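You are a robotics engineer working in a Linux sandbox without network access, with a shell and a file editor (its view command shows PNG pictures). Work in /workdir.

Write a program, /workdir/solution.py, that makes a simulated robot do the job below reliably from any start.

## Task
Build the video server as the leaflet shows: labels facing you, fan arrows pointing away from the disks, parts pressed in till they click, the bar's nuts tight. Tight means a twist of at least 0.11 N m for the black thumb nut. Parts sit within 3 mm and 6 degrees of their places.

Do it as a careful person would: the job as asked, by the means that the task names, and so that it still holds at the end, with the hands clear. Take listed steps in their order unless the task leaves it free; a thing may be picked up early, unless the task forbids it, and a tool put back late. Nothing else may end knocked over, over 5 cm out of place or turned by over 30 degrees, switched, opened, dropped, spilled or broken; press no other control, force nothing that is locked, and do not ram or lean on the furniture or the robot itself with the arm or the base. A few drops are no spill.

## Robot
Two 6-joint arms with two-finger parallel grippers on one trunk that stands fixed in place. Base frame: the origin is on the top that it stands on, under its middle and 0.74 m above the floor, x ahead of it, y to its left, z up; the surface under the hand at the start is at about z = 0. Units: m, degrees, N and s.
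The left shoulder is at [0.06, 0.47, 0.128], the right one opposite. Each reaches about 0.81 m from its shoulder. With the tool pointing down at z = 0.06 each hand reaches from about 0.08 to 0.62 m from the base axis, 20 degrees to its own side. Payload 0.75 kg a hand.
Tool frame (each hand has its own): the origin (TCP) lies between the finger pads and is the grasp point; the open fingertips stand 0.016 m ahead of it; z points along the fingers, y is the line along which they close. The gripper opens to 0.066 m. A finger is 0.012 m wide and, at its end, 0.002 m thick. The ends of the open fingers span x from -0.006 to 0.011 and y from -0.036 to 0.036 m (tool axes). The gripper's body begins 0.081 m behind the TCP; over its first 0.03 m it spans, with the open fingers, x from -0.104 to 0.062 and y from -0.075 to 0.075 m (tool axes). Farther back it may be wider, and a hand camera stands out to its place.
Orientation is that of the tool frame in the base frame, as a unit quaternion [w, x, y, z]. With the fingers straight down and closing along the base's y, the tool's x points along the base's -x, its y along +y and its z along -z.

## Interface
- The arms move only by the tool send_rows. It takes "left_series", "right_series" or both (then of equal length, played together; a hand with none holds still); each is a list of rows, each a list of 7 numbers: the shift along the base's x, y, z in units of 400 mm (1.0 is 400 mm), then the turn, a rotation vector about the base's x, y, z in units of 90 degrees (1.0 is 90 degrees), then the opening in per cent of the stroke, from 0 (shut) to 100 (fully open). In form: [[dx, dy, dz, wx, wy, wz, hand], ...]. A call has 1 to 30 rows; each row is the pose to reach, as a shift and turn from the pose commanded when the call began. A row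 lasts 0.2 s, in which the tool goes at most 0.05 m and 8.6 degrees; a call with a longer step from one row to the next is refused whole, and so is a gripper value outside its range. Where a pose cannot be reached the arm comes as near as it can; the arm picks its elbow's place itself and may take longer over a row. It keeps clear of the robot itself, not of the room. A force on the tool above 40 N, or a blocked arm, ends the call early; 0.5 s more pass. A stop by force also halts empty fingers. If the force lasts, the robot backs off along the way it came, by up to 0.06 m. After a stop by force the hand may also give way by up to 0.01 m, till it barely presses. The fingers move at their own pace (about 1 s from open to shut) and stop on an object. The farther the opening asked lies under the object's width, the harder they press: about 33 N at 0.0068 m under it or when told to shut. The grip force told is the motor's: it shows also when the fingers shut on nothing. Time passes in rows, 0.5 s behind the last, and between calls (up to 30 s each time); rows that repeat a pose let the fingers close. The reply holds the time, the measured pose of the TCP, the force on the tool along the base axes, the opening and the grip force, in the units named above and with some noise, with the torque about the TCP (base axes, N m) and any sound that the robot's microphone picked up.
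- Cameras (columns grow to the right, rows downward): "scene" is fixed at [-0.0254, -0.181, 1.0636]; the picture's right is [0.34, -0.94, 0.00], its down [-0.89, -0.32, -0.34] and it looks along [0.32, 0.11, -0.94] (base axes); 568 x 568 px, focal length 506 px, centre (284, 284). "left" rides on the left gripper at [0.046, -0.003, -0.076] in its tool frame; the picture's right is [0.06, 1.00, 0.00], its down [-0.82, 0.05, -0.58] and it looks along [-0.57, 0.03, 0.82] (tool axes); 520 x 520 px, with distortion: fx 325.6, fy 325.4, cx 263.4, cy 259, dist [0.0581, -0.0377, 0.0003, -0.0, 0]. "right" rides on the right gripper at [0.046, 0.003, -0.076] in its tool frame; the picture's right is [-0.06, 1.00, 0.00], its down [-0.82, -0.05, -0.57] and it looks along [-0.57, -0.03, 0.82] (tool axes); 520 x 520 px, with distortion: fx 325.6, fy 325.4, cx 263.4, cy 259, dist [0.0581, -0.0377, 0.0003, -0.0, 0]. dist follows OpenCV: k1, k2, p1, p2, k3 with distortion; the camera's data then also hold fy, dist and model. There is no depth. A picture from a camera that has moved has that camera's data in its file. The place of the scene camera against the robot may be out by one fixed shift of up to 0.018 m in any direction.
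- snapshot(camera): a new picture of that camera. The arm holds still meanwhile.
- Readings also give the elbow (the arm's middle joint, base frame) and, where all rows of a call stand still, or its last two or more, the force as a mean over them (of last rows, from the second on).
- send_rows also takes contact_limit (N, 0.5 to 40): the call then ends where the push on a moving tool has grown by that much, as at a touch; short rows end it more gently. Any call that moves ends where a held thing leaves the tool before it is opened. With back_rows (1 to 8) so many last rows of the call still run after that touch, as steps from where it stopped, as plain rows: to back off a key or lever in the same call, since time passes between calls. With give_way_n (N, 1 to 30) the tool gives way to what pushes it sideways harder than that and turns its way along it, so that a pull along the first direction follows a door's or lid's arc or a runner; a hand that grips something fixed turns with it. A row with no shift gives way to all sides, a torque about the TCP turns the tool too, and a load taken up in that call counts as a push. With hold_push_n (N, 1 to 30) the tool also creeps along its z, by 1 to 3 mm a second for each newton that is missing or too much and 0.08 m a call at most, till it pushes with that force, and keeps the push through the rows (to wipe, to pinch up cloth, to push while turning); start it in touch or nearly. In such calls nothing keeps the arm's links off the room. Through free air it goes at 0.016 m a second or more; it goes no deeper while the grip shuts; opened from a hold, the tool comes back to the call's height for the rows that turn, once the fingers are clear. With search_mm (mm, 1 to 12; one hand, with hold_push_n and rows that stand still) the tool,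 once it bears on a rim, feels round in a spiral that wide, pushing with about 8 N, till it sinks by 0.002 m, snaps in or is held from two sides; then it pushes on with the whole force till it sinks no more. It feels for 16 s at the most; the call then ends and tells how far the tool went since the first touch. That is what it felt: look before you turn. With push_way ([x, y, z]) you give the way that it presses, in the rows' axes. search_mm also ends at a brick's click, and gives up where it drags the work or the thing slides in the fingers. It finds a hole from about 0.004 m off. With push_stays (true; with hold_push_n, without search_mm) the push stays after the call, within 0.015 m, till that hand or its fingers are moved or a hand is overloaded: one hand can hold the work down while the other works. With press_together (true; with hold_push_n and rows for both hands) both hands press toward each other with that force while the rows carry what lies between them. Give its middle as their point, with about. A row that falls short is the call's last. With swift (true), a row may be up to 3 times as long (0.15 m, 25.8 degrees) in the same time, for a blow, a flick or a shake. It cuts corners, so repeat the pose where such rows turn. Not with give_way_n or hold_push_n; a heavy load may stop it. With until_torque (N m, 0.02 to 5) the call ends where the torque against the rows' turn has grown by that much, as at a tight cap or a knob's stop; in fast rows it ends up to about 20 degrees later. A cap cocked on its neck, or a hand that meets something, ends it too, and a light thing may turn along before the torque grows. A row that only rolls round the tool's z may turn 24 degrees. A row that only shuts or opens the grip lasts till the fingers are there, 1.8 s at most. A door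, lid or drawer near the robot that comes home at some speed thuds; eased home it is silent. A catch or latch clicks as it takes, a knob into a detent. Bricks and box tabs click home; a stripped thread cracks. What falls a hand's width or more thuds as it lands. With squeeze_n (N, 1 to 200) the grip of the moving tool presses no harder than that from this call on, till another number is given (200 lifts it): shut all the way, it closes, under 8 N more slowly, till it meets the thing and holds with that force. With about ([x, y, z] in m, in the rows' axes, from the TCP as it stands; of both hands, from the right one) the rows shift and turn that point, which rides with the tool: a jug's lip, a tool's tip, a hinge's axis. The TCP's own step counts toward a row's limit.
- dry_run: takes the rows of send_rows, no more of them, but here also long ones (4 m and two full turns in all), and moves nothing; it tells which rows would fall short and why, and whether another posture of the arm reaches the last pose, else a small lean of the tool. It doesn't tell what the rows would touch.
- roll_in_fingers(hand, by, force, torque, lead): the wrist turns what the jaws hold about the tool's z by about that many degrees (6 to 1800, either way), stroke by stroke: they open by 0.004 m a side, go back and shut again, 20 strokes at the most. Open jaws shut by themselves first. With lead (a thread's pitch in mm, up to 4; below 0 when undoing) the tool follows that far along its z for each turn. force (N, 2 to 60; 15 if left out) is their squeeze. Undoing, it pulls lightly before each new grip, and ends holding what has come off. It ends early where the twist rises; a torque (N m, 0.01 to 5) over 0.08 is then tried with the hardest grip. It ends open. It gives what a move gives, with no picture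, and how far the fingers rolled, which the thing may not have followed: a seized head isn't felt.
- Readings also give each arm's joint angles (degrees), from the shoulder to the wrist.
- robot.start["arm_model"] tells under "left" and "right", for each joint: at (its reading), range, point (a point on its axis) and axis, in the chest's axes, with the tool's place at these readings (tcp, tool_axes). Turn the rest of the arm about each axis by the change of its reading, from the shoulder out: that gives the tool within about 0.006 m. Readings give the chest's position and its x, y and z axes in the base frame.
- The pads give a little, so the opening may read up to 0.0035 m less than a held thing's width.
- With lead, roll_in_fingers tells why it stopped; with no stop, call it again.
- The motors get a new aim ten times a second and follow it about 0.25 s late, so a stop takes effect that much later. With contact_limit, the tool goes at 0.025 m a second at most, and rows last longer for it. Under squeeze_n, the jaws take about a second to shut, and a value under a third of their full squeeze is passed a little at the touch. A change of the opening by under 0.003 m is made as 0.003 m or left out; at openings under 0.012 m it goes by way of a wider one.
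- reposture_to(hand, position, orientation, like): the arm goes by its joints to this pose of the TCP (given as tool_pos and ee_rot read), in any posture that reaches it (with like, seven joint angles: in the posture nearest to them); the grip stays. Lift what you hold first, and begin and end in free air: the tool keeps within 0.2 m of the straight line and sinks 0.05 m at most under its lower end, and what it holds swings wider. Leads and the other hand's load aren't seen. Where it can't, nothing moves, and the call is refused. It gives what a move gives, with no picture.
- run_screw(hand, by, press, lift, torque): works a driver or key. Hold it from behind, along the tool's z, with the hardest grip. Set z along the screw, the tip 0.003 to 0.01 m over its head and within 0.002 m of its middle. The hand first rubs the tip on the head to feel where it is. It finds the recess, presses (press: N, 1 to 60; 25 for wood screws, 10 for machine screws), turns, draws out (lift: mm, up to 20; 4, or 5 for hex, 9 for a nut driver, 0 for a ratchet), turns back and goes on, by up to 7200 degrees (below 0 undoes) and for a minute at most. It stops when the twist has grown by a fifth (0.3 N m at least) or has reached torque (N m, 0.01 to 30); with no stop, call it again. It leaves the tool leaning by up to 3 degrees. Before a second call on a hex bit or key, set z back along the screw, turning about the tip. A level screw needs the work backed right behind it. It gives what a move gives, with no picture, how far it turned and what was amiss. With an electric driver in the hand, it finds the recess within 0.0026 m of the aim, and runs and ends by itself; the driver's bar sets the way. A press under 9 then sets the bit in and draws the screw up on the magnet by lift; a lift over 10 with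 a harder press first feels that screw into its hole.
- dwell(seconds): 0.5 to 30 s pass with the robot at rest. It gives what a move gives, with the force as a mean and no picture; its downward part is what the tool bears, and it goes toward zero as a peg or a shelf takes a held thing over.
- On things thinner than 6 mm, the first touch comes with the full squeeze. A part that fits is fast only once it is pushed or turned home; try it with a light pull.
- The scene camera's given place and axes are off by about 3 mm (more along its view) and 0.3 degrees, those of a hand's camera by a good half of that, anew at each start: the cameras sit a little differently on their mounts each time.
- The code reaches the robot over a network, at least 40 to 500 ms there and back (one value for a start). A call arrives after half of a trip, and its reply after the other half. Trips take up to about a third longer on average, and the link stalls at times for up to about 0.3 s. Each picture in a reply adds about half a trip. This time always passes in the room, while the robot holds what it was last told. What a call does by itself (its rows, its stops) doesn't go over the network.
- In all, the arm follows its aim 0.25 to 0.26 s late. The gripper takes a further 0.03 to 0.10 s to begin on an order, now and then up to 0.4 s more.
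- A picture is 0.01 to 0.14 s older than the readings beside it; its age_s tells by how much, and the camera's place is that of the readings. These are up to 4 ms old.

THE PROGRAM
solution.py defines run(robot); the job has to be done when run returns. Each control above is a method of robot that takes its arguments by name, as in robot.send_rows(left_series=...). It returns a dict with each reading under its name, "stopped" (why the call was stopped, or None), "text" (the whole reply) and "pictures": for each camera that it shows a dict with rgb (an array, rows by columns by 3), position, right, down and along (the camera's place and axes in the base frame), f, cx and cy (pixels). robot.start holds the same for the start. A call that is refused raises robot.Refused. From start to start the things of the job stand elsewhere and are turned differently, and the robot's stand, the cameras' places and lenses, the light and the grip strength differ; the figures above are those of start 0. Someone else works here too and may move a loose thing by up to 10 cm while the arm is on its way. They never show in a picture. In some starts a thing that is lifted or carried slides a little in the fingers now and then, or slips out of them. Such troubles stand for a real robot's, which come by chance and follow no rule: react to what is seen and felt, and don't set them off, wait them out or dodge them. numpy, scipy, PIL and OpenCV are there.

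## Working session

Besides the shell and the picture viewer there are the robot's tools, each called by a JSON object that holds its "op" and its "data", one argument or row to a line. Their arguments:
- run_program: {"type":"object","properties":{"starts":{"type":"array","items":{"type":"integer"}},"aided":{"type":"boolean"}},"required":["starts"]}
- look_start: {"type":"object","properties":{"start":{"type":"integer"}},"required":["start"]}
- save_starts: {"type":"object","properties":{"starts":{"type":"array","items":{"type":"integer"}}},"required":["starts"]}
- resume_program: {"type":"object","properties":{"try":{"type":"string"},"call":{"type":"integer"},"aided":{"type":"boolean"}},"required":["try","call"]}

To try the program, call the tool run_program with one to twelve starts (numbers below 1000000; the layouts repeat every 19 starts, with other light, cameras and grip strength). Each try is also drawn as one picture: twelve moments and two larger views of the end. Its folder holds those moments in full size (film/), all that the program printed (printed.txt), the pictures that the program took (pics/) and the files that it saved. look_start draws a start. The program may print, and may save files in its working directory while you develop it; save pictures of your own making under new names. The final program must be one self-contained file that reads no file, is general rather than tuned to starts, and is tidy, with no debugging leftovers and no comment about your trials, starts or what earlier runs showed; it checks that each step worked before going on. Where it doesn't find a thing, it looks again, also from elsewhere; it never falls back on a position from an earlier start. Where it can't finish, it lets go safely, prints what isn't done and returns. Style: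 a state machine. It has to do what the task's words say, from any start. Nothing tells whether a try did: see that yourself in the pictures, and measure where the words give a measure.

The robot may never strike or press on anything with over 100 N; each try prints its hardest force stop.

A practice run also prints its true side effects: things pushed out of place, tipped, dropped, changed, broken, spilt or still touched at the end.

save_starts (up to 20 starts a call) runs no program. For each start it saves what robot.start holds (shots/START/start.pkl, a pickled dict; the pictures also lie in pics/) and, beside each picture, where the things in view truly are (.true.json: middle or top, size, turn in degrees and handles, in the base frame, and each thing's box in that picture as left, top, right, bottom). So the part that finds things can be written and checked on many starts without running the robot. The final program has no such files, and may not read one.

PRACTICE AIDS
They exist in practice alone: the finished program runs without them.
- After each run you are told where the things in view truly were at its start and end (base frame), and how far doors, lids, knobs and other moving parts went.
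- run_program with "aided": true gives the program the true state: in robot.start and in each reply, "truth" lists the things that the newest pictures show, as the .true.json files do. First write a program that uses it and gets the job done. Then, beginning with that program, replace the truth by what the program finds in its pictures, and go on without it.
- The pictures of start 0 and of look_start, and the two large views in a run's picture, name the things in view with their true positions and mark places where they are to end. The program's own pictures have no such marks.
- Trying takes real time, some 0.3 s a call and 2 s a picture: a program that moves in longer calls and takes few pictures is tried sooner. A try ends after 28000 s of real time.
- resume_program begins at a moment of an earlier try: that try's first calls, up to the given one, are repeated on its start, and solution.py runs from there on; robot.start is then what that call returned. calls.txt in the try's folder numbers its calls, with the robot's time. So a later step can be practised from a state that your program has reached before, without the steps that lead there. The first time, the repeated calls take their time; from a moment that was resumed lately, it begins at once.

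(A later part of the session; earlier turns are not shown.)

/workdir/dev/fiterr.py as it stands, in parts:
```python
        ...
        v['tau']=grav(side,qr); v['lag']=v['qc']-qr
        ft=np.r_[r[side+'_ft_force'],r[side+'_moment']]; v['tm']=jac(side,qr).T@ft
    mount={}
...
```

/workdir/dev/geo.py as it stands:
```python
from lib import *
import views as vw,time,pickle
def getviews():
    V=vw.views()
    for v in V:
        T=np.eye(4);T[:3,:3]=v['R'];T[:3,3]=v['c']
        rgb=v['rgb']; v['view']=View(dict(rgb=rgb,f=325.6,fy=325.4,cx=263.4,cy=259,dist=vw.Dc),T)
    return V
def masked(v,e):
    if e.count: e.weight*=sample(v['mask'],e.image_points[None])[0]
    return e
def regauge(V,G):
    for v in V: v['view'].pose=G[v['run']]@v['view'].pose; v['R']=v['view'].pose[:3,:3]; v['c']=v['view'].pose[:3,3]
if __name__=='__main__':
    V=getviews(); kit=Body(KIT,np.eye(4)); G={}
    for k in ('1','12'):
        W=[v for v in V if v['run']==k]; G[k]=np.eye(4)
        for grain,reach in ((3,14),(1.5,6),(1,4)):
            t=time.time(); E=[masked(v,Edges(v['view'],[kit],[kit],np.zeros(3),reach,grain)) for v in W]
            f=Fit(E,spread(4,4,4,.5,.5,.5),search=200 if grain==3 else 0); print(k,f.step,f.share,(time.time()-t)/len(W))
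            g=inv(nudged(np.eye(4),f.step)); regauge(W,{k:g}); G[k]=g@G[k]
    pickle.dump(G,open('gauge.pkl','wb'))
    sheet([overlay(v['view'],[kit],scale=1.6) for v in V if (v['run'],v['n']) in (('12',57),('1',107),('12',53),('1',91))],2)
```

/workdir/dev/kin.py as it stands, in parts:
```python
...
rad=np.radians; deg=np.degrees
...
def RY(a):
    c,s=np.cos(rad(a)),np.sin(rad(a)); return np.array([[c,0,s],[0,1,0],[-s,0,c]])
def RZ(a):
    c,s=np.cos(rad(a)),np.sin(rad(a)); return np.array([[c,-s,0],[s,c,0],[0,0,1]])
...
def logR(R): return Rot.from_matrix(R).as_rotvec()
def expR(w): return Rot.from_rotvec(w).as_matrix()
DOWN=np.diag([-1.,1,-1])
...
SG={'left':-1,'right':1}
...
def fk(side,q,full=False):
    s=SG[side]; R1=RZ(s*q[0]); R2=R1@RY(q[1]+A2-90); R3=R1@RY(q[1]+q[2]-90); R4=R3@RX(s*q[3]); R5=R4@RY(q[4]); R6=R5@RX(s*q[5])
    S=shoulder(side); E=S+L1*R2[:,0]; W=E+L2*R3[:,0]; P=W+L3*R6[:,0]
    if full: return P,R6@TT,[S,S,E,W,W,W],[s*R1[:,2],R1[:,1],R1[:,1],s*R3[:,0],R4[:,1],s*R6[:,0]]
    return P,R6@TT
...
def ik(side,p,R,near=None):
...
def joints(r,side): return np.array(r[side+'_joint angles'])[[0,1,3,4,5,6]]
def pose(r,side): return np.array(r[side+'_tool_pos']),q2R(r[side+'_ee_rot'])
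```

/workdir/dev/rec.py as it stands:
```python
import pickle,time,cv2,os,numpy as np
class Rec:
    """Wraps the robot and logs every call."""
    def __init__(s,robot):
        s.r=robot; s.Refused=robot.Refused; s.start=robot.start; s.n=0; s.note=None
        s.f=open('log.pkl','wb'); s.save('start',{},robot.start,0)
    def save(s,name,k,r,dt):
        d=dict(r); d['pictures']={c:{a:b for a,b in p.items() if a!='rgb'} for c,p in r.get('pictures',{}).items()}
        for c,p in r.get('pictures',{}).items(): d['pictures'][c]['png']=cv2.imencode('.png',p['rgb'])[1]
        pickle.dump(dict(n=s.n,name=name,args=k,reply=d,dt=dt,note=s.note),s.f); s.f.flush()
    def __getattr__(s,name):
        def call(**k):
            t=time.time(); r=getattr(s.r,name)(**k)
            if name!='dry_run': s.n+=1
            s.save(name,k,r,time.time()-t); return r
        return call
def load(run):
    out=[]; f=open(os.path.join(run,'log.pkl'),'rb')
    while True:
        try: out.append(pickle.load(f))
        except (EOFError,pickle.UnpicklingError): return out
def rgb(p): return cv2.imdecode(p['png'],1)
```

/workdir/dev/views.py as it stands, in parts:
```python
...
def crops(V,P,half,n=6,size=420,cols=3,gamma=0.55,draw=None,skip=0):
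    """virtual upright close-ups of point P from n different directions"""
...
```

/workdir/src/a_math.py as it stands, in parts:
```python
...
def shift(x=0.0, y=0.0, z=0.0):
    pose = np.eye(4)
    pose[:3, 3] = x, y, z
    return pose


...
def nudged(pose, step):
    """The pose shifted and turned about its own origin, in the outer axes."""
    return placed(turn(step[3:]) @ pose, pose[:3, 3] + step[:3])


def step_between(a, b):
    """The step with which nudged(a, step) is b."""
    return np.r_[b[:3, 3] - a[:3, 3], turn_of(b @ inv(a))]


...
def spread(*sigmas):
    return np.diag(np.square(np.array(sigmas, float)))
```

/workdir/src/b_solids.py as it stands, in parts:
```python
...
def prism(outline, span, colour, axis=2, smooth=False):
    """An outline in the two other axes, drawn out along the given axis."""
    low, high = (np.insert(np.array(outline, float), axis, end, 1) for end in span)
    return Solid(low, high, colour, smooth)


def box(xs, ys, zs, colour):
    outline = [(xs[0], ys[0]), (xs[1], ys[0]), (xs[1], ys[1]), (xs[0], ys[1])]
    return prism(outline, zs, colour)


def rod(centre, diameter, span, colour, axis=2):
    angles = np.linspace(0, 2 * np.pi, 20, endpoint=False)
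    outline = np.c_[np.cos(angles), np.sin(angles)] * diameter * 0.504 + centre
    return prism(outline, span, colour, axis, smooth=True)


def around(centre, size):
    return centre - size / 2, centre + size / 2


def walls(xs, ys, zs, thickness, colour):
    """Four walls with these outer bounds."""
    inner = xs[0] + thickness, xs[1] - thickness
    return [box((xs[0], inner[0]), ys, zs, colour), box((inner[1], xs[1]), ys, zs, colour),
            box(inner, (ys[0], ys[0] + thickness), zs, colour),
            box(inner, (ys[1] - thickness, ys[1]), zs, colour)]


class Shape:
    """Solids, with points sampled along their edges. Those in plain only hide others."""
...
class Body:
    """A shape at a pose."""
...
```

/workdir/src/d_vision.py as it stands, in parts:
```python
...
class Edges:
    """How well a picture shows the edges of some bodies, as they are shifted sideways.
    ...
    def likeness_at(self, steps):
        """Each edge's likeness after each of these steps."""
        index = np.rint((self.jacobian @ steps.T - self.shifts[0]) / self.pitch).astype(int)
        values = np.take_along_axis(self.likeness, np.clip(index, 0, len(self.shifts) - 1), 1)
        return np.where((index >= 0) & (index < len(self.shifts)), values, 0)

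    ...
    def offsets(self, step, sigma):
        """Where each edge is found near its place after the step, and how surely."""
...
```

View /workdir/v/a.png

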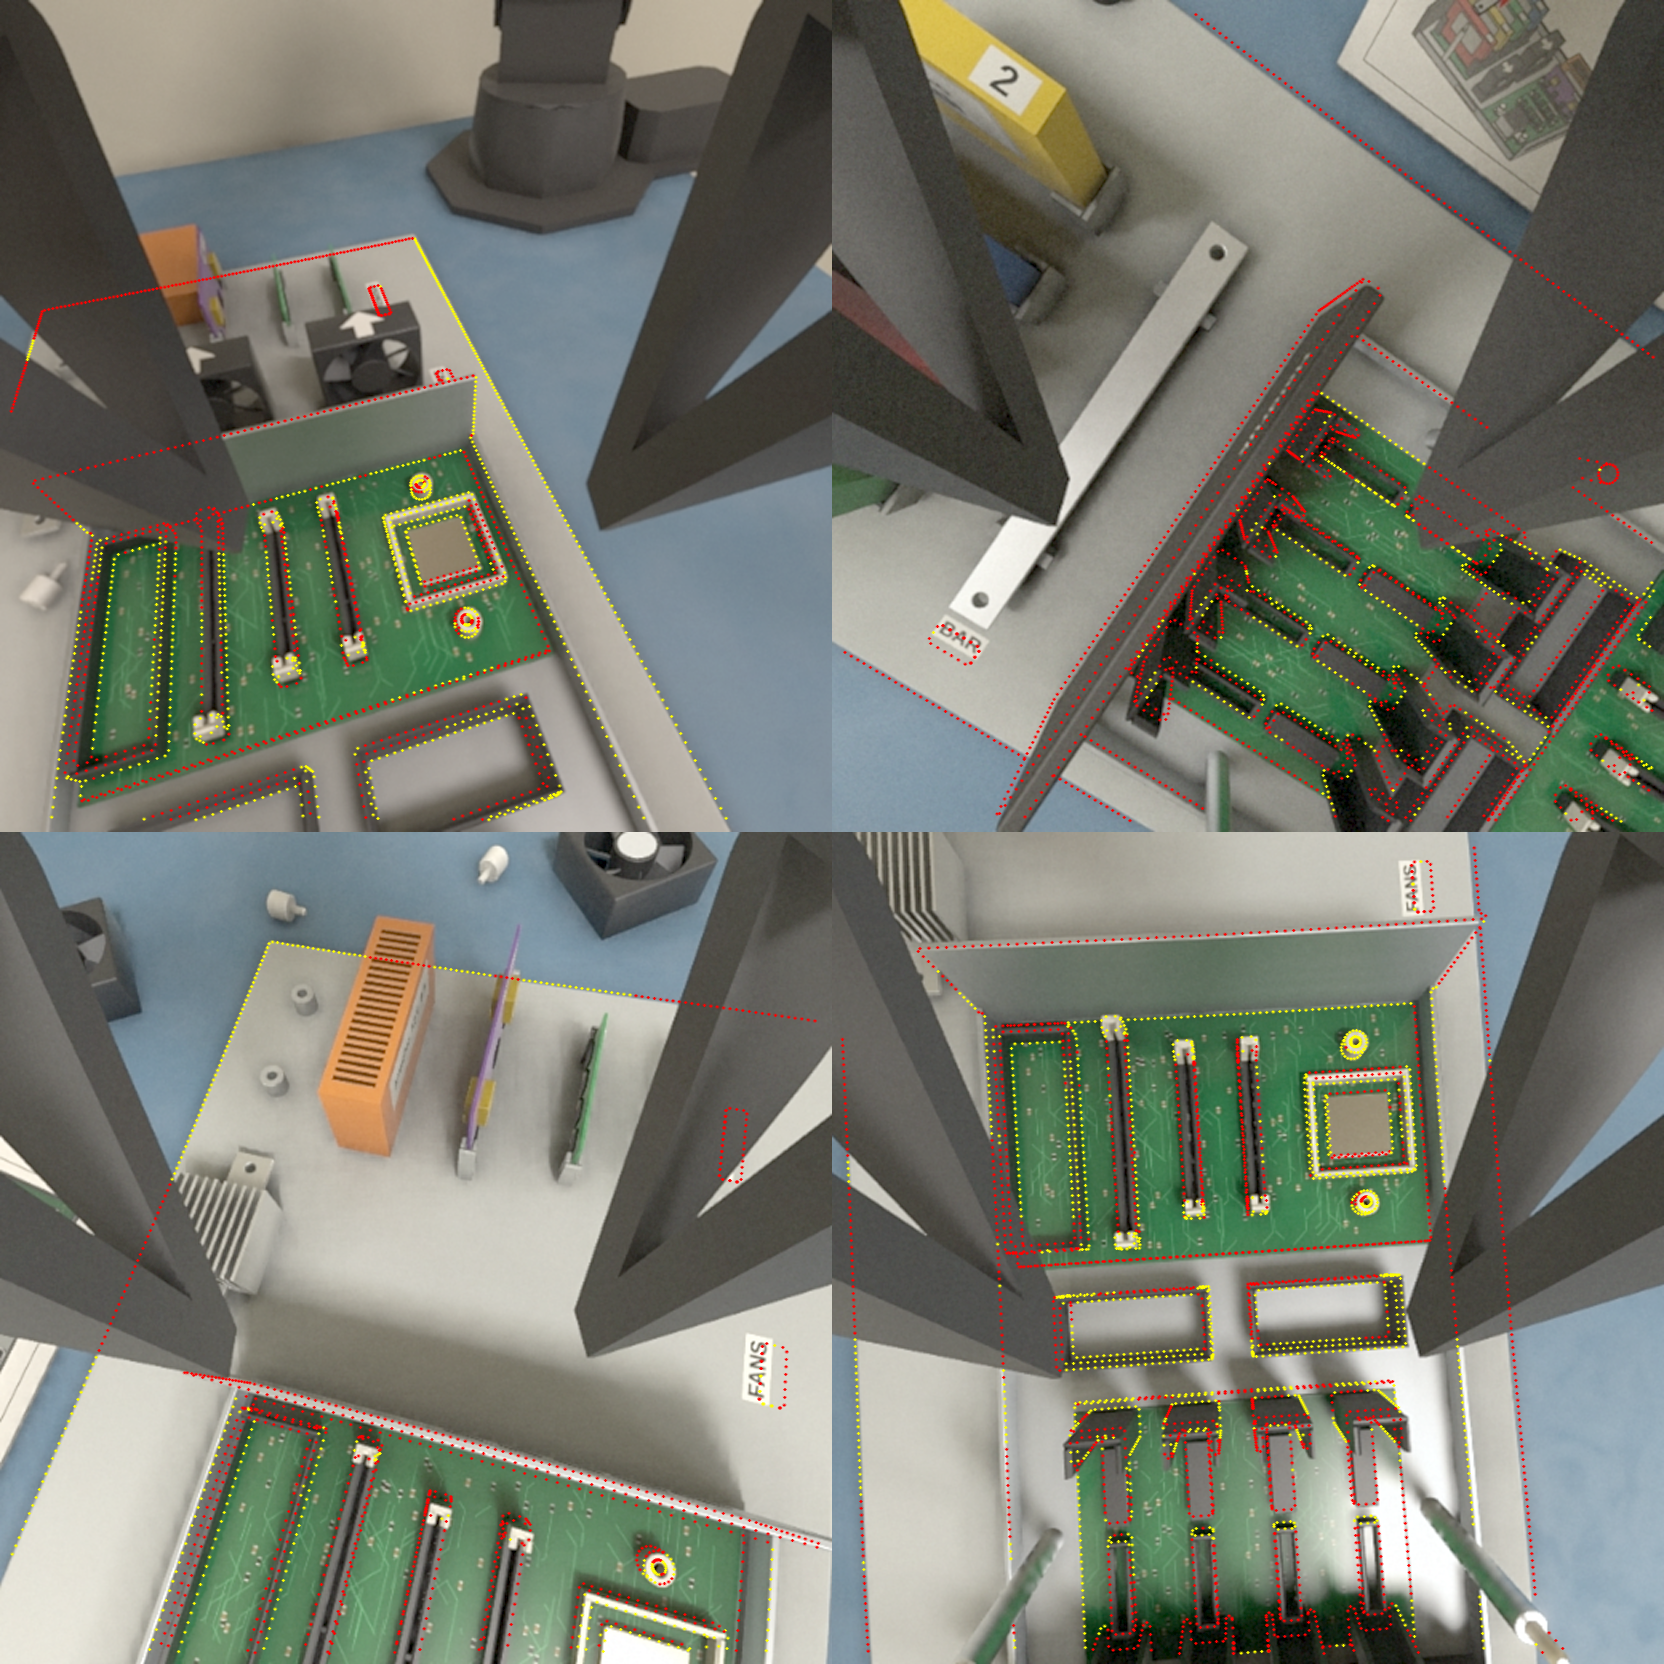

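```bash
cd /workdir/dev; cat > models.tmpl <<'E'
# ----------------------------------------------------------------------------
# The kit. Its frame lies on the table under the middle of the chassis, x away
# from the robot and y toward the disks. A part's frame lies in its middle, with
# the kit's axes when the part is built in.
# ----------------------------------------------------------------------------

TABLE, BOARD, STEEL, WHITE = (58, 80, 100), (132, 130, 122), (128, 128, 126), (190, 185, 172)
BLACK, SOOT, GREEN, ORANGE = (34, 32, 33), (12, 12, 12), (26, 76, 36), (170, 80, 28)
GOLD, PURPLE, METAL, HOLDER = (140, 112, 48), (90, 45, 125), (158, 155, 146), (125, 124, 120)
DISK_COLOURS = {"red": (150, 38, 36), "yellow": (185, 140, 22), "green": (40, 125, 58), "blue": (32, 68, 135)}
UNKNOWN = (np.nan,) * 3

BOARD_TOP, FLOOR, PCB = 8.0, @11.0, @14.0
PCB_Y, CPU_X, PIN_SPAN = @-92.0, @-64.0, @36.0
MEMORY_XS, CARD_X, POWER_X = (@-15.0, @13.0), @43.0, @78.0
FAN_XS, FAN_Y = (@-42.0, @42.0), @-7.0
DISK_XS, DISK_Y = np.array([-1.5, -0.5, 0.5, 1.5]) * @36.0, @82.0
STUD_X, POST_TOP, STUD_TOP = @85.0, @92.0, @108.0


def card_slot(x, length):
    solids = [box(around(x, @8.0), around(PCB_Y, length), (PCB, @21.0), BLACK)]
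    for end in (-1, 1):
        solids += channel(x, PCB_Y + end * (length / 2 + @4.0), end, @8.0, @6.0, (PCB, @28.0), @3.0, WHITE)
    return solids


def channel(x, y, end, width, depth, zs, wall, colour):
    """A U that takes the end of a flat part; (x, y) is the middle of its outer back."""
    solids = [box(around(x, width), sorted((y, y - end * wall)), zs, colour)]
    for side in (-1, 1):
        solids.append(box(around(x + side * (width - wall) / 2, wall),
                          sorted((y - end * wall, y - end * depth)), zs, colour))
    return solids


def kit_shape():
    solids = [box((-130, 170), (-380, 380), (0, BOARD_TOP), BOARD),
              box(around(0, @202.0), (@150.0, @157.0), (BOARD_TOP, @72.0), BLACK),
              box((-100, 100), (@-150.0, @-148.0), (BOARD_TOP, @70.0), (105, 110, 105)),
              box((@-94.0, @94.0), (@-147.0, @-37.0), (FLOOR, PCB), GREEN),
              box((@-72.0, @72.0), (@26.0, 138), (FLOOR, PCB), GREEN),
              box(around(CPU_X, @28.0), around(PCB_Y, @28.0), (PCB, @19.0), (150, 135, 112))]
    solids += walls(around(CPU_X, @46.0), around(PCB_Y, @46.0), (PCB, @22.0), @2.6, WHITE)
    for side in (-1, 1):
        centre, top = (CPU_X, PCB_Y + side * PIN_SPAN), @21.0
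        solids += [rod(centre, @10.0, (PCB, top), WHITE), rod(centre, @4.5, (top, top + 0.05), SOOT),
                   box(around(side * @99.0, 2), (-148, 150), (BOARD_TOP, @24.0), STEEL)]
    for x in MEMORY_XS:
        solids += card_slot(x, 68)
    solids += card_slot(CARD_X, 92)
    solids += walls(around(POWER_X, @32.0), around(PCB_Y, @98.0), (PCB, @26.0), @2.6, BLACK)
    for x in FAN_XS:
        solids += walls(around(x, @66.0), around(FAN_Y, @31.0), (FLOOR, @26.0), @2.6, BLACK)
    for x in DISK_XS:
        solids += [box(around(x, @10.0), (DISK_Y - @42.0, DISK_Y - @6.0), (PCB, @20.0), BLACK),
                   box(around(x, @9.0), (DISK_Y + @2.0, DISK_Y + @40.0), (PCB, @20.0), BLACK)]
        for end in (-1, 1):
            solids += channel(x, DISK_Y + end * @53.0, end, @21.0, @13.0, (PCB, @45.0), 2.6, BLACK)
    for x, y, length in ((@-101.0, @-205.0, @24.0), (@-101.0, @205.0, @20.0), (@-80.0, @-305.0, @37.0), (@-80.0, @305.0, @30.0)):
        solids.append(box(around(x, @10.0), around(y, length), (BOARD_TOP, 8.1), (175, 172, 160)))
    for side in (-1, 1):
        solids += [rod((side * STUD_X, DISK_Y), @5.0, (POST_TOP, STUD_TOP), (160, 145, 110)),
                   rod((side * STUD_X, DISK_Y), @9.0, (POST_TOP - 0.1, POST_TOP), METAL)]
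    for y in (@-295.0, @-340.0):
        centre, top = (@130.0, y), @17.0
        solids += [rod(centre, @10.0, (BOARD_TOP, top), HOLDER), rod(centre, @4.5, (top, top + 0.05), (60, 60, 58))]
    plain = [box((-100, 100), (-150, 150), (BOARD_TOP, FLOOR), STEEL),
             box((-700, 420), (-700, 700), (-20, 0), TABLE)]
    plain += [rod((side * STUD_X, DISK_Y), 8.9, (FLOOR, POST_TOP - 0.1), (90, 110, 95)) for side in (-1, 1)]
    return Shape(solids, 3.0, plain)


def disk_shape(colour):
    return Shape([box((-7.5, 7.5), (-50, 50), (-32, 38), colour),
                  box(around(0, @12.0), (@-45.0, @-30.0), (38, 38.05), WHITE),
                  box((-7.55, -7.5), around(0, @64.0), (@-16.0, @26.0), (170, 168, 165))],
                 plain=[box((-2, 2), (4, 38), (-38, -32), BLACK)])


def memory_shape():
    solids = [box((-0.8, 0.8), (-34, 34), (-15, 15), (40, 110, 55)),
              box((-0.85, -0.8), (@-29.0, @2.0), (@5.0, @13.0), WHITE)]
    solids += [box((-2, 2), around(y * @14.0, @9.5), (@-7.0, @3.0), BLACK) for y in (-1.5, -0.5, 0.5, 1.5)]
    return Shape(solids, 1.5)


def card_shape():
    solids = [box((-0.8, 0.8), (-46, 46), (-26, 26), PURPLE)]
    solids += [box((-5, 5), around(side * @25.0, @13.0), (@-1.0, @11.0), (165, 130, 40)) for side in (-1, 1)]
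    solids += [box((-2, 2), around(y * @20.0, @8.0), (@-18.0, @-9.0), BLACK) for y in (-1.5, -0.5, 0.5, 1.5)]
    return Shape(solids, 1.5)


def power_shape():
    return Shape([box((-13, 13), (-46, 46), (-23, 23), ORANGE),
                  box(around(0, @17.0), around(0, @80.0), (23, 23.05), (105, 50, 20)),
                  box((-13.05, -13), around(0, @68.0), (@-9.0, @12.0), WHITE)])


def fan_shape():
    return Shape([box((-30, 30), (-12.5, 12.5), (-30, 30), BLACK),
                  rod((0, 0), @19.0, (-12.6, -12.5), (185, 185, 182), axis=1),
                  box(around(0, @9.5), (@-1.0, @11.0), (30, 30.05), WHITE),
                  prism([(@-12.0, -1.0), (0, @-11.5), (@12.0, -1.0)], (30, 30.05), WHITE)], 1.5)


def sink_shape():
    top = @-8.0
    solids = [box((-20, 20), (-20, 20), (-14, top), METAL)]
    solids += [box(around(k * @4.8, @1.6), (-20, 20), (top, 14), METAL) for k in range(-4, 5)]
    for side in (-1, 1):
        lug = @-7.0
        solids += [box(around(0, @16.0), sorted((side * 20, side * 43)), (lug - 3, lug), METAL),
                   rod((0, side * PIN_SPAN), @4.6, (lug, lug + 0.05), (45, 42, 38))]
    return Shape(solids, 1.5, [box((-19, 19), (-18.5, 18.5), (top, 6), (45, 42, 38))])


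def bar_shape():
    solids = [box((-93, 93), (-9, 9), (-3, 3), (170, 170, 160))]
    solids += [rod((side * STUD_X, 0), @6.5, (3, 3.05), (70, 70, 66)) for side in (-1, 1)]
    return Shape(solids)


KIT = kit_shape()
DISKS = {name: disk_shape(colour) for name, colour in DISK_COLOURS.items()}
MEMORY, CARD, POWER, FAN, SINK, BAR = (
    memory_shape(), card_shape(), power_shape(), fan_shape(), sink_shape(), bar_shape())
PIN = Shape([rod((0, 0), 13, (-1.5, 10.5), WHITE), rod((0, 0), 4, (-10.5, -1.5), WHITE)], 1.2)
NUT = Shape([rod((0, 0), 19.5, (-6, 6), BLACK), rod((0, 0), 5.5, (6, 6.05), SOOT)])
E
cat > mk_models.py <<'E'
import re
t=open('/workdir/dev/models.tmpl').read()
open('/workdir/src/c_models.py','w').write(re.sub(r'@(-?[\d.]+)',lambda m:m.group(1),t)+'\n\n')
E
cat > refine.py <<'E'
import re,pickle,sys,time
import lib
from lib import *
from geo import getviews,masked,regauge
TM=open('models.tmpl').read(); PAT=r'@(-?[\d.]+)'
x0=np.array([float(a) for a in re.findall(PAT,TM)])
def text(x,fmt='(%r)'):
    it=iter(x); return re.sub(PAT,lambda m:fmt%float(next(it)),TM)
class Lite:
    def __init__(s,low,high,colour,smooth=False): s.corners=np.vstack([low,high]).astype(float)
class LiteShape:
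    def __init__(s,solids,spacing=0,plain=()): s.corners=np.vstack([a.corners for a in list(solids)+list(plain)])
SOL=open('/workdir/src/b_solids.py').read()
def build(x,lite=False):
    g=dict(vars(lib)); exec(SOL,g)
    if lite: g.update(Solid=Lite,Shape=LiteShape)
    exec(text(x),g); return g
def scene(g,run):
    S=[(g['KIT'],np.eye(4)),(g['BAR'],shift(10,205,20)),(g['SINK'],shift(130,-205,22)),(g['CARD'],shift(32,-310,34)),(g['MEMORY'],shift(-55,-305,23)),(g['MEMORY'],shift(-13,-305,23))]
    S+=[(g['DISKS'][c],shift(x,305,46.3)) for c,x in (('green',-50),('red',-5),('blue',40),('yellow',85))]
    if run=='1': S+=[(g['FAN'],shift(x,-205,38)) for x in(-55,35)]+[(g['POWER'],shift(66,-364,21)@rz(1)@ry(-90))]
    else: S+=[(g['POWER'],shift(82,-310,31))]
    return [Body(*s) for s in S]
def interp(shape):
    """sample -> (corner i, corner j, fraction)"""
    out=np.zeros((len(shape.points),3))
    for n,(k,f,h) in enumerate(shape.owner):
        s=shape.solids[k]; i,j=[(e[0],e[1]) for e in s.edges if (e[2],e[3])==(f,h)][0]
        out[n]=shape.starts[k]+i,shape.starts[k]+j,norm(shape.points[n]-s.corners[i])/norm(s.corners[j]-s.corners[i])
    return out
if __name__=='__main__':
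    V=getviews(); regauge(V,pickle.load(open('gauge.pkl','rb')))
    for v in V: v['pose0']=v['view'].pose.copy()
    x=x0.copy(); N=len(x)
    sched=[(2,8),(1.5,6),(1.5,6),(1,4),(1,4),(1,3),(1,3),(1,3)] if len(sys.argv)<2 else [(1.5,6),(1,4),(1,3),(1,3),(1,3)]
    for it,(grain,reach) in enumerate(sched):
        g=build(x); S={r:scene(g,r) for r in('1','12')}
        if it==0 or True:
            gs=[build(x+0.01*e,True) for e in np.eye(N)]
            D={r:[np.stack([(scene(h,r)[b].shape.corners-S[r][b].shape.corners)/0.01 for h in gs],-1) for b in range(len(S[r]))] for r in S}
            I={r:[interp(b.shape) for b in S[r]] for r in S}
        H=np.eye(N)/3**2; rhs=(x0-x)/3**2; keep=[]; sh=[]
        for v in V:
            r=v['run']; eye=v['view'].pose[:3,3]; e=masked(v,Edges(v['view'],S[r],S[r],eye,reach,grain,most=1500))
            if e.count<50: continue
            f=Fit([e],spread(2,2,2,.4,.4,.4)); sh.append(f.share)
            found,w=e.offsets(f.step,2.5*e.pitch); w=w/(1.6*e.pitch)**2/4
            Jx=np.zeros((e.count,N))
            for b in range(len(S[r])):
                m=e.origin[:,0]==b
                if not m.any(): continue
                i,j,u=I[r][b][e.origin[m,1]].T; d=D[r][b][i.astype(int)]*(1-u)[:,None,None]+D[r][b][j.astype(int)]*u[:,None,None]
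                Jx[m]=np.einsum('nk,nkp->np',e.jacobian[m,:3]@S[r][b].pose[:3,:3],d)
            P=inv(spread(1.5,1.5,1.5,.3,.3,.3)); c=step_between(v['pose0'],v['view'].pose)
            A=e.jacobian.T*w@e.jacobian+P; B=e.jacobian.T*w@Jx; a=e.jacobian.T*w@found+P@c
            H+=Jx.T*w@Jx-B.T@inv(A)@B; rhs+=Jx.T*w@found-B.T@inv(A)@a; keep.append((v,A,B,a))
        dx=np.linalg.solve(H,rhs); x+=dx
        for v,A,B,a in keep: v['view'].pose=nudged(v['view'].pose,-np.linalg.solve(A,a-B@dx))
        print(it,np.mean(sh),np.abs(dx).max(),np.mean([step_between(v['pose0'],v['view'].pose) for v in V],0))
    open('models_fit.tmpl','w').write(text(x,'@%.1f'))
    pickle.dump({(v['run'],v['n']):v['view'].pose for v in V},open('poses.pkl','wb'))
    print('\n'.join(l.strip() for l in text(x,'@%.1f').split('\n') if '@' in l))
E
python3 mk_models.py; time python3 refine.py
```

```text
0 0.5989483503638316 4.212478156637192 [ 0.42 -0.27  0.81  0.1   0.09 -0.09]
1 0.6658499650035807 2.547172642851568 [ 0.73 -0.27  0.95  0.13  0.14 -0.09]
2 0.6902142825759965 1.399807522033581 [ 0.79 -0.25  1.04  0.14  0.16 -0.1 ]
3 0.6895036978752139 0.7188145200860229 [ 1.1  -0.26  1.02  0.14  0.22 -0.1 ]
4 0.6956997797998555 0.6221724090049755 [ 1.17 -0.28  1.06  0.15  0.23 -0.1 ]
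5 0.697829402171504 0.5894080786119853 [ 1.2  -0.31  1.08  0.15  0.24 -0.09]
6 0.7006842740004275 0.6705066072434714 [ 1.23 -0.32  1.09  0.16  0.24 -0.1 ]
7 0.7030573307462894 0.9288637504231034 [ 1.24 -0.31  1.09  0.15  0.24 -0.1 ]
BOARD_TOP, FLOOR, PCB = 8.0, @15.5, @17.6
PCB_Y, CPU_X, PIN_SPAN = @-89.8, @-64.3, @36.0
MEMORY_XS, CARD_X, POWER_X = (@-16.1, @12.0), @42.0, @78.7
FAN_XS, FAN_Y = (@-41.9, @42.2), @-6.2
DISK_XS, DISK_Y = np.array([-1.5, -0.5, 0.5, 1.5]) * @36.0, @83.8
STUD_X, POST_TOP, STUD_TOP = @84.1, @93.5, @108.5
solids = [box(around(x, @8.2), around(PCB_Y, length), (PCB, @23.8), BLACK)]
solids += channel(x, PCB_Y + end * (length / 2 + @2.9), end, @7.3, @6.1, (PCB, @34.5), @2.2, WHITE)
box(around(0, @201.0), (@148.4, @155.2), (BOARD_TOP, @78.0), BLACK),
box((-100, 100), (@-150.8, @-147.9), (BOARD_TOP, @68.1), (105, 110, 105)),
box((@-97.5, @93.8), (@-145.9, @-34.2), (FLOOR, PCB), GREEN),
box((@-71.9, @71.8), (@30.0, 138), (FLOOR, PCB), GREEN),
box(around(CPU_X, @27.7), around(PCB_Y, @27.9), (PCB, @20.5), (150, 135, 112))]
solids += walls(around(CPU_X, @45.0), around(PCB_Y, @45.0), (PCB, @24.8), @1.7, WHITE)
centre, top = (CPU_X, PCB_Y + side * PIN_SPAN), @25.3
solids += [rod(centre, @9.5, (PCB, top), WHITE), rod(centre, @4.1, (top, top + 0.05), SOOT),
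box(around(side * @98.5, 2), (-148, 150), (BOARD_TOP, @27.6), STEEL)]
solids += walls(around(POWER_X, @34.7), around(PCB_Y, @96.7), (PCB, @28.1), @5.6, BLACK)
solids += walls(around(x, @65.9), around(FAN_Y, @30.8), (FLOOR, @30.6), @2.6, BLACK)
solids += [box(around(x, @10.6), (DISK_Y - @39.2, DISK_Y - @6.1), (PCB, @22.8), BLACK),
box(around(x, @9.5), (DISK_Y + @0.5, DISK_Y + @39.9), (PCB, @22.4), BLACK)]
solids += channel(x, DISK_Y + end * @52.8, end, @20.7, @12.6, (PCB, @54.9), 2.6, BLACK)
for x, y, length in ((@-100.2, @-205.0, @27.5), (@-100.2, @204.9, @22.2), (@-80.2, @-305.3, @37.5), (@-80.2, @305.1, @32.4)):
solids.append(box(around(x, @10.6), around(y, length), (BOARD_TOP, 8.1), (175, 172, 160)))
solids += [rod((side * STUD_X, DISK_Y), @4.2, (POST_TOP, STUD_TOP), (160, 145, 110)),
rod((side * STUD_X, DISK_Y), @10.4, (POST_TOP - 0.1, POST_TOP), METAL)]
for y in (@-293.6, @-341.4):
centre, top = (@130.9, y), @11.5
solids += [rod(centre, @9.5, (BOARD_TOP, top), HOLDER), rod(centre, @5.9, (top, top + 0.05), (60, 60, 58))]
box(around(0, @11.4), (@-44.1, @-27.8), (38, 38.05), WHITE),
box((-7.55, -7.5), around(0, @62.2), (@-7.7, @32.1), (170, 168, 165))],
box((-0.85, -0.8), (@-29.4, @0.7), (@4.4, @14.2), WHITE)]
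solids += [box((-2, 2), around(y * @15.5, @9.8), (@-4.3, @4.9), BLACK) for y in (-1.5, -0.5, 0.5, 1.5)]
solids += [box((-5, 5), around(side * @27.1, @13.8), (@-1.2, @11.1), (165, 130, 40)) for side in (-1, 1)]
solids += [box((-2, 2), around(y * @23.4, @9.8), (@-15.7, @-6.8), BLACK) for y in (-1.5, -0.5, 0.5, 1.5)]
box(around(0, @17.9), around(0, @78.8), (23, 23.05), (105, 50, 20)),
box((-13.05, -13), around(0, @66.1), (@-2.1, @18.3), WHITE)])
rod((0, 0), @21.5, (-12.6, -12.5), (185, 185, 182), axis=1),
box(around(0, @9.0), (@-1.0, @10.0), (30, 30.05), WHITE),
prism([(@-11.3, -1.0), (0, @-11.2), (@10.9, -1.0)], (30, 30.05), WHITE)], 1.5)
top = @-12.6
solids += [box(around(k * @5.0, @1.7), (-20, 20), (top, 14), METAL) for k in range(-4, 5)]
lug = @-6.5
solids += [box(around(0, @18.8), sorted((side * 20, side * 43)), (lug - 3, lug), METAL),
rod((0, side * PIN_SPAN), @4.2, (lug, lug + 0.05), (45, 42, 38))]
solids += [rod((side * STUD_X, 0), @5.9, (3, 3.05), (70, 70, 66)) for side in (-1, 1)]
real	1m10.435s
user	1m9.593s
sys	0m0.294s
```

```bash
cd /workdir/dev; cp models_fit.tmpl models.tmpl; python3 - <<'E'
t=open('models.tmpl').read()
t=t.replace('@-97.5','@-94.0').replace('@78.7','@78.0').replace('@34.7','@32.0').replace('@5.6, BLACK','@2.6, BLACK').replace('(@130.9, y), @11.5','(@130.0, y), @18.0').replace('@-293.6, @-341.4','@-290.0, @-335.0').replace('@5.9, (top','@4.2, (top').replace('top = @-12.6','top = -8.0').replace('lug = @-6.5','lug = @-5.0')
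open('models.tmpl','w').write(t)
E
sed -i "s/^    for v in V: v\['pose0'\]/    for v in V: v['view'].pose=pickle.load(open('poses.pkl','rb'))[v['run'],v['n']]\n    for v in V: v['pose0']/" refine.py; python3 refine.py x | tail -n +5; cp models_fit.tmpl models.tmpl; python3 mk_models.py
cat > show.py <<'E'
from refine import *
import views as vw
V=getviews(); PS=pickle.load(open('poses.pkl','rb')); g=build(x0)
for v in V: v['view'].pose=PS[v['run'],v['n']]; v['R']=v['view'].pose[:3,:3]; v['c']=v['view'].pose[:3,3]
def draw(v):
    S=scene(g,v['run']); e=Edges(v['view'],S,S,np.zeros(3),most=6000); l=e.likeness_at(np.zeros((1,6)))[:,0]
    return [(e.points[l>.55],(0,255,255)),(e.points[l<=.55],(0,0,255))]
E
cat > /tmp/t.py <<'E'
import sys; sys.path.insert(0,'/workdir/dev')
from show import *
cv2.imwrite('/workdir/v/a.png',np.vstack([vw.crops(V,P,h,4,400,4,draw=draw) for P,h in (([-50,-70,25],40),([65,-55,25],35),([-30,25,35],45),([130,-250,20],55))]))
E
python3 /tmp/t.py
```

```text
4 0.7042079872637493 0.4700830601273993 [ 0.2  -0.09  0.12  0.02  0.05  0.  ]
BOARD_TOP, FLOOR, PCB = 8.0, @15.7, @17.7
PCB_Y, CPU_X, PIN_SPAN = @-89.8, @-64.3, @36.0
MEMORY_XS, CARD_X, POWER_X = (@-16.1, @12.0), @42.0, @78.3
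FAN_XS, FAN_Y = (@-41.9, @42.2), @-6.2
DISK_XS, DISK_Y = np.array([-1.5, -0.5, 0.5, 1.5]) * @36.0, @83.9
STUD_X, POST_TOP, STUD_TOP = @84.2, @93.5, @108.1
solids = [box(around(x, @8.1), around(PCB_Y, length), (PCB, @24.0), BLACK)]
solids += channel(x, PCB_Y + end * (length / 2 + @2.9), end, @7.3, @6.0, (PCB, @34.7), @2.1, WHITE)
box(around(0, @201.0), (@148.4, @155.2), (BOARD_TOP, @78.1), BLACK),
box((-100, 100), (@-151.0, @-147.9), (BOARD_TOP, @68.2), (105, 110, 105)),
box((@-97.0, @93.9), (@-145.9, @-34.2), (FLOOR, PCB), GREEN),
box((@-71.9, @71.8), (@30.0, 138), (FLOOR, PCB), GREEN),
box(around(CPU_X, @27.7), around(PCB_Y, @27.8), (PCB, @20.8), (150, 135, 112))]
solids += walls(around(CPU_X, @44.9), around(PCB_Y, @44.9), (PCB, @25.1), @1.5, WHITE)
centre, top = (CPU_X, PCB_Y + side * PIN_SPAN), @25.6
solids += [rod(centre, @9.5, (PCB, top), WHITE), rod(centre, @4.1, (top, top + 0.05), SOOT),
box(around(side * @98.4, 2), (-148, 150), (BOARD_TOP, @27.9), STEEL)]
solids += walls(around(POWER_X, @33.9), around(PCB_Y, @96.8), (PCB, @28.0), @4.6, BLACK)
solids += walls(around(x, @65.9), around(FAN_Y, @30.8), (FLOOR, @30.8), @2.6, BLACK)
solids += [box(around(x, @10.5), (DISK_Y - @39.1, DISK_Y - @6.1), (PCB, @23.0), BLACK),
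box(around(x, @9.5), (DISK_Y + @0.4, DISK_Y + @40.1), (PCB, @22.6), BLACK)]
solids += channel(x, DISK_Y + end * @53.0, end, @20.7, @12.8, (PCB, @55.9), 2.6, BLACK)
for x, y, length in ((@-100.2, @-205.0, @27.4), (@-100.3, @204.9, @22.2), (@-80.2, @-305.3, @37.6), (@-80.2, @305.1, @32.5)):
solids.append(box(around(x, @10.6), around(y, length), (BOARD_TOP, 8.1), (175, 172, 160)))
solids += [rod((side * STUD_X, DISK_Y), @4.6, (POST_TOP, STUD_TOP), (160, 145, 110)),
rod((side * STUD_X, DISK_Y), @10.4, (POST_TOP - 0.1, POST_TOP), METAL)]
for y in (@-290.5, @-336.5):
centre, top = (@129.6, y), @14.2
solids += [rod(centre, @7.8, (BOARD_TOP, top), HOLDER), rod(centre, @5.5, (top, top + 0.05), (60, 60, 58))]
box(around(0, @11.4), (@-44.0, @-27.8), (38, 38.05), WHITE),
box((-7.55, -7.5), around(0, @62.2), (@-7.7, @32.2), (170, 168, 165))],
box((-0.85, -0.8), (@-29.5, @0.6), (@4.6, @14.4), WHITE)]
solids += [box((-2, 2), around(y * @15.5, @9.8), (@-4.1, @5.0), BLACK) for y in (-1.5, -0.5, 0.5, 1.5)]
solids += [box((-5, 5), around(side * @27.0, @13.8), (@-1.2, @11.0), (165, 130, 40)) for side in (-1, 1)]
solids += [box((-2, 2), around(y * @23.7, @10.1), (@-15.8, @-6.7), BLACK) for y in (-1.5, -0.5, 0.5, 1.5)]
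box(around(0, @17.9), around(0, @78.8), (23, 23.05), (105, 50, 20)),
box((-13.05, -13), around(0, @66.0), (@-2.0, @18.4), WHITE)])
rod((0, 0), @21.5, (-12.6, -12.5), (185, 185, 182), axis=1),
box(around(0, @9.0), (@-1.0, @9.9), (30, 30.05), WHITE),
prism([(@-11.5, -1.0), (0, @-11.2), (@11.1, -1.0)], (30, 30.05), WHITE)], 1.5)
solids += [box(around(k * @5.0, @1.7), (-20, 20), (top, 14), METAL) for k in range(-4, 5)]
lug = @-6.6
solids += [box(around(0, @18.8), sorted((side * 20, side * 43)), (lug - 3, lug), METAL),
rod((0, side * PIN_SPAN), @4.2, (lug, lug + 0.05), (45, 42, 38))]
solids += [rod((side * STUD_X, 0), @5.9, (3, 3.05), (70, 70, 66)) for side in (-1, 1)]
```

View /workdir/v/a.png

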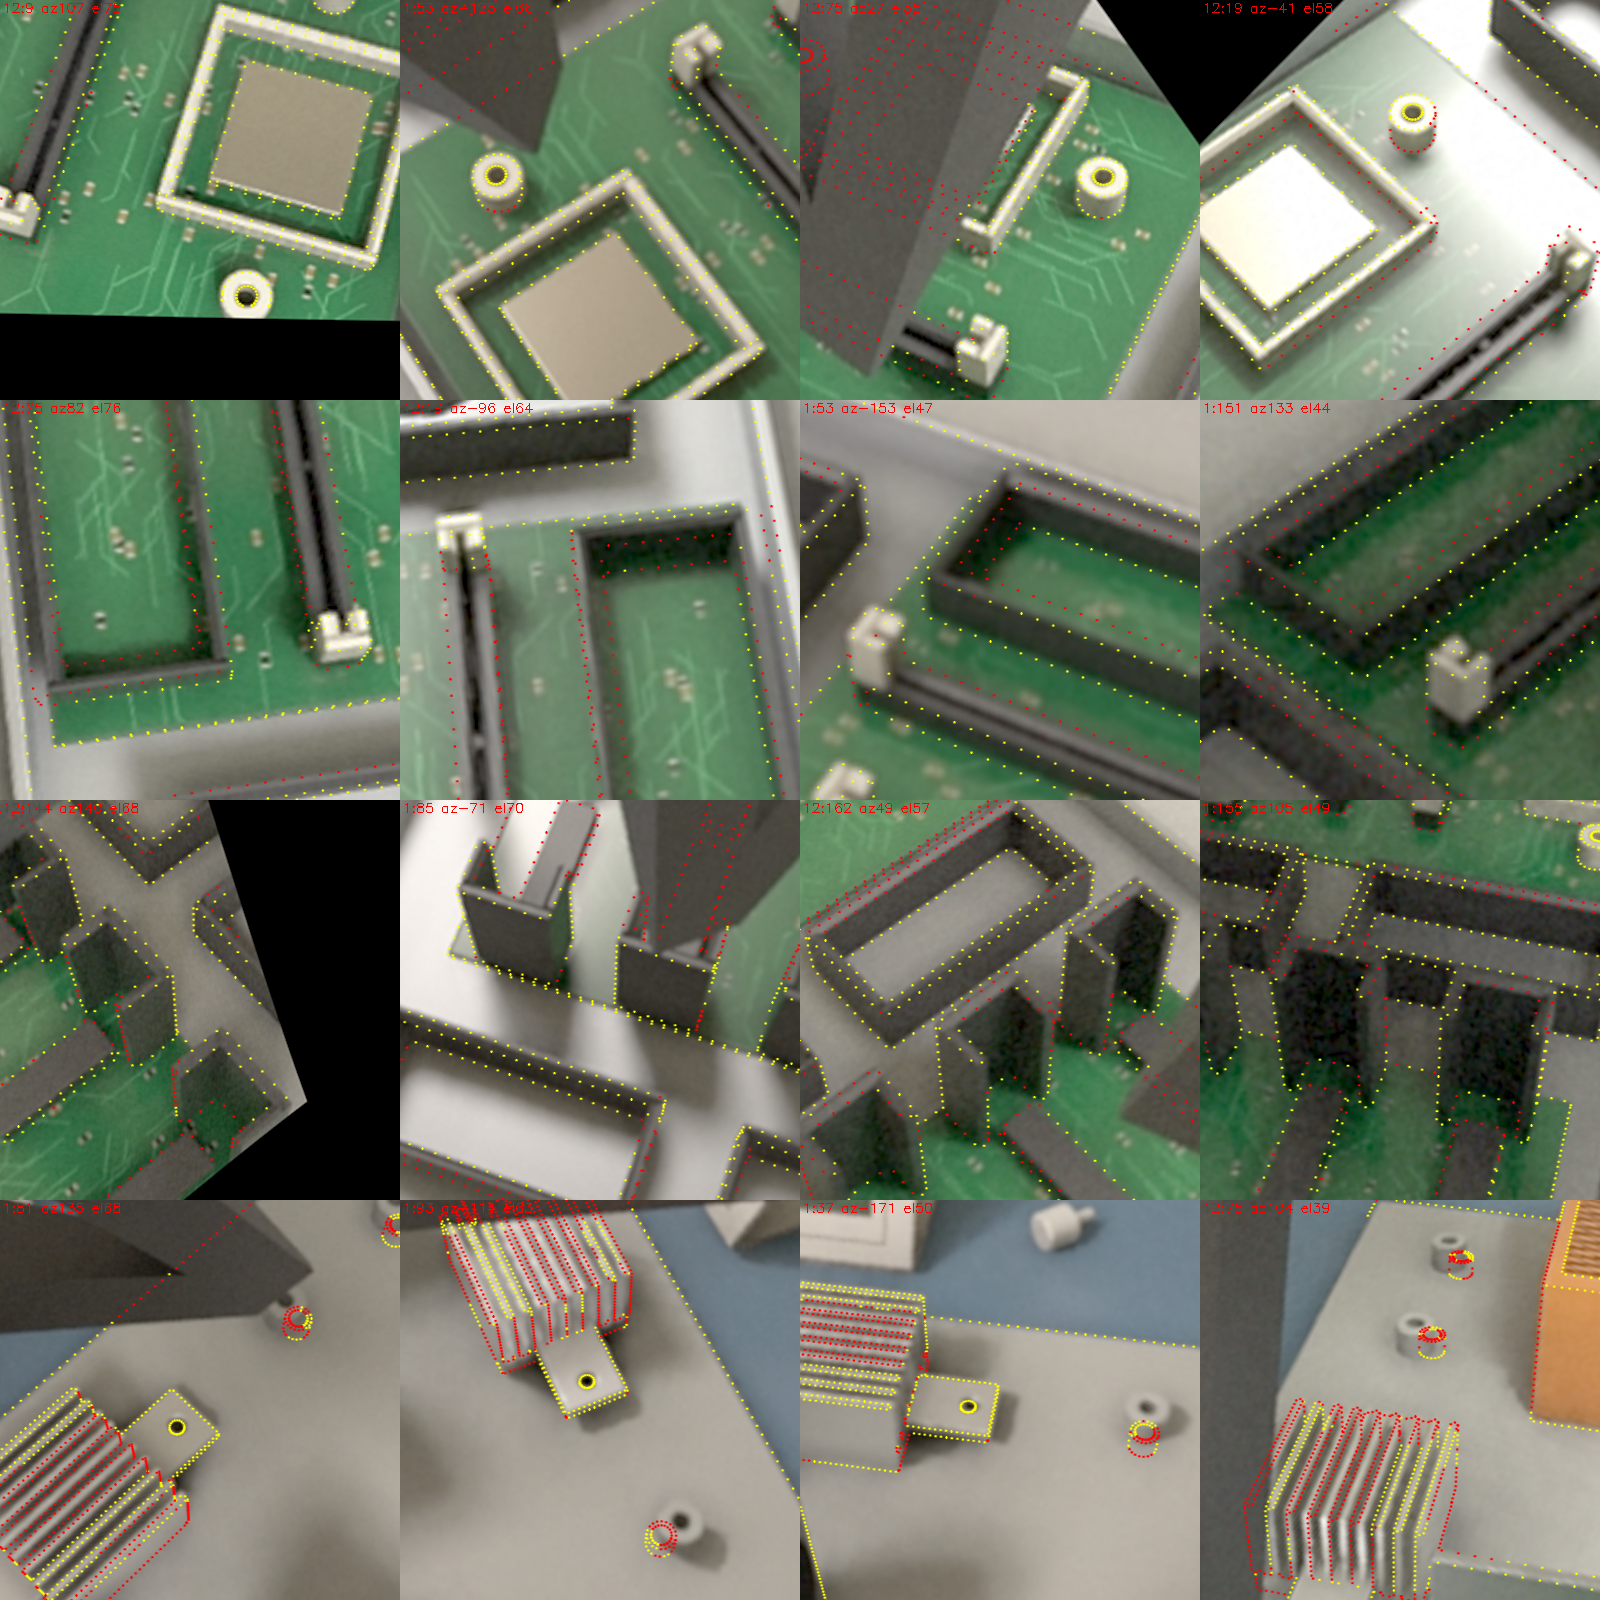

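```bash
cd /workdir; cat > solution.py <<'E'
import sys,time; sys.path.insert(0,'/workdir/dev')
from kin import *
from rec import Rec
np.set_printoptions(suppress=True,precision=2,linewidth=170)
class Arm:
    def __init__(s,robot,side):
        s.r=robot; s.side=side; s.last=robot.start
        s.p,s.R=pose(s.last,side); s.g=100; s.q=ik(side,s.p,s.R); s.tag=''
    def rows(s,ps,**k):
        rows=[list((p-s.p)/0.4)+list(logR(R@s.R.T)/(np.pi/2))+[s.g] for p,R in ps]
        s.r.note=(s.side,ps[-1],s.tag)
        s.last=s.r.send_rows(**{s.side+'_series':rows},**k); s.p,s.R=ps[-1]
        if s.last['stopped'] or 'short' in s.last['text']: print('STOP',s.last['stopped'],[l for l in s.last['text'].split('\n') if not l.startswith(('left_','right_','chest'))])
    def go(s,p,R,**k):
        q=ik(s.side,p,R,s.q); n=1
        while True:
            ps=[fk(s.side,s.q+(q-s.q)*i/n) for i in range(n+1)]
            if all(np.linalg.norm(a[0]-b[0])<0.048 and deg(np.linalg.norm(logR(a[1]@b[1].T)))<8.4 for a,b in zip(ps,ps[1:])): break
            n+=1
        ps=ps[1:]
        while ps: s.rows(ps[:20],**k); ps=ps[20:]
        s.q=q
    def say(s,t):
        p,R=pose(s.last,s.side); print(t,'pos',p*1e3,'cmd-pos',(s.p-p)*1e3,'lag',s.q-joints(s.last,s.side),'F',s.last[s.side+'_ft_force'],'t',s.last['time_s'])
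def run(robot):
    robot=Rec(robot); rng=np.random.default_rng(0)
    A={s:Arm(robot,s) for s in SG}; a=A['right']; b=A['left']
    P=lambda *v: np.array(v,float)
    b.go(P(0.3,0.25,0.22),DOWN)
    a.go(P(0.16,-0.15,0.2),DOWN); a.go(P(0.16,-0.15,0.10),RY(20)@DOWN)
    for g in (100,70,40,20,0):
        a.g=g; a.tag='fingers'; a.rows([(a.p,a.R)]); robot.snapshot(camera='right')
    a.go(P(0.16,-0.15,0.10),DOWN)
    a.say('arrive'); a.last=robot.dwell(seconds=2); a.say('dwell')
    a.tag='loop'; q0=a.q.copy()
    for u in [1,2,3,4,5,6,5,4,3,2,1,0,-1,-2,-3,-4,-5,-6,-5,-4,-3,-2,-1,0,1,2]:
        a.go(*fk('right',q0+u*np.array([.3,.3,.3,.8,.6,.8])))
    a.tag='rand'
    for i in range(30):
        a.go(P(0.16,-0.15,0.10)+rng.normal(size=3)*0.004,expR(rad(rng.normal(size=3)))@DOWN)
    a.tag='touch'
    a.go(P(0.14,-0.2,0.04),DOWN); a.say('above')
    for lim in (3,8):
        a.go(P(0.14,-0.2,-0.01),DOWN,contact_limit=lim); a.say('touch')
        a.go(a.p+[0,0,0.04],DOWN); a.say('up40')
        a.last=robot.reposture_to(hand='right',position=[0.14,-0.2,0.04],orientation=[0,0,1,0]); a.p=P(0.14,-0.2,0.04); a.R=DOWN; a.q=ik('right',a.p,a.R); a.say('reposture')
    for z in (0.02,0.015,0.01,0.005,0,-0.005,-0.01,-0.015):
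        a.go(P(0.14,-0.2,z),DOWN); a.say('push')
    a.go(P(0.14,-0.2,0.025),DOWN); a.say('up')
    a.rows([(a.p,a.R)]*8,hold_push_n=10); a.say('hold10'); print(a.last['text'])
    a.go(a.p+[0,0,0.04],DOWN); a.say('up40')
    a.go(P(0.25,-0.15,0.22),DOWN); a.g=100
    b.go(P(0.3,0.17,0.2),RZ(-90)@RY(-35)@DOWN)
    a.last=robot.reposture_to(hand='right',position=[0.3,-0.04,0.17],orientation=[0,0,1,0]); a.p=P(0.3,-0.04,0.17); a.R=DOWN; a.q=ik('right',a.p,a.R); a.say('reposture')
    for yaw,g in ((0,100),(45,100),(90,100),(90,20),(135,20),(180,20)):
        a.g=g; a.tag='look'; a.go(a.p,RZ(yaw)@DOWN); a.rows([(a.p,a.R)]); robot.snapshot(camera='left')
E
```

```text
(no output)
```

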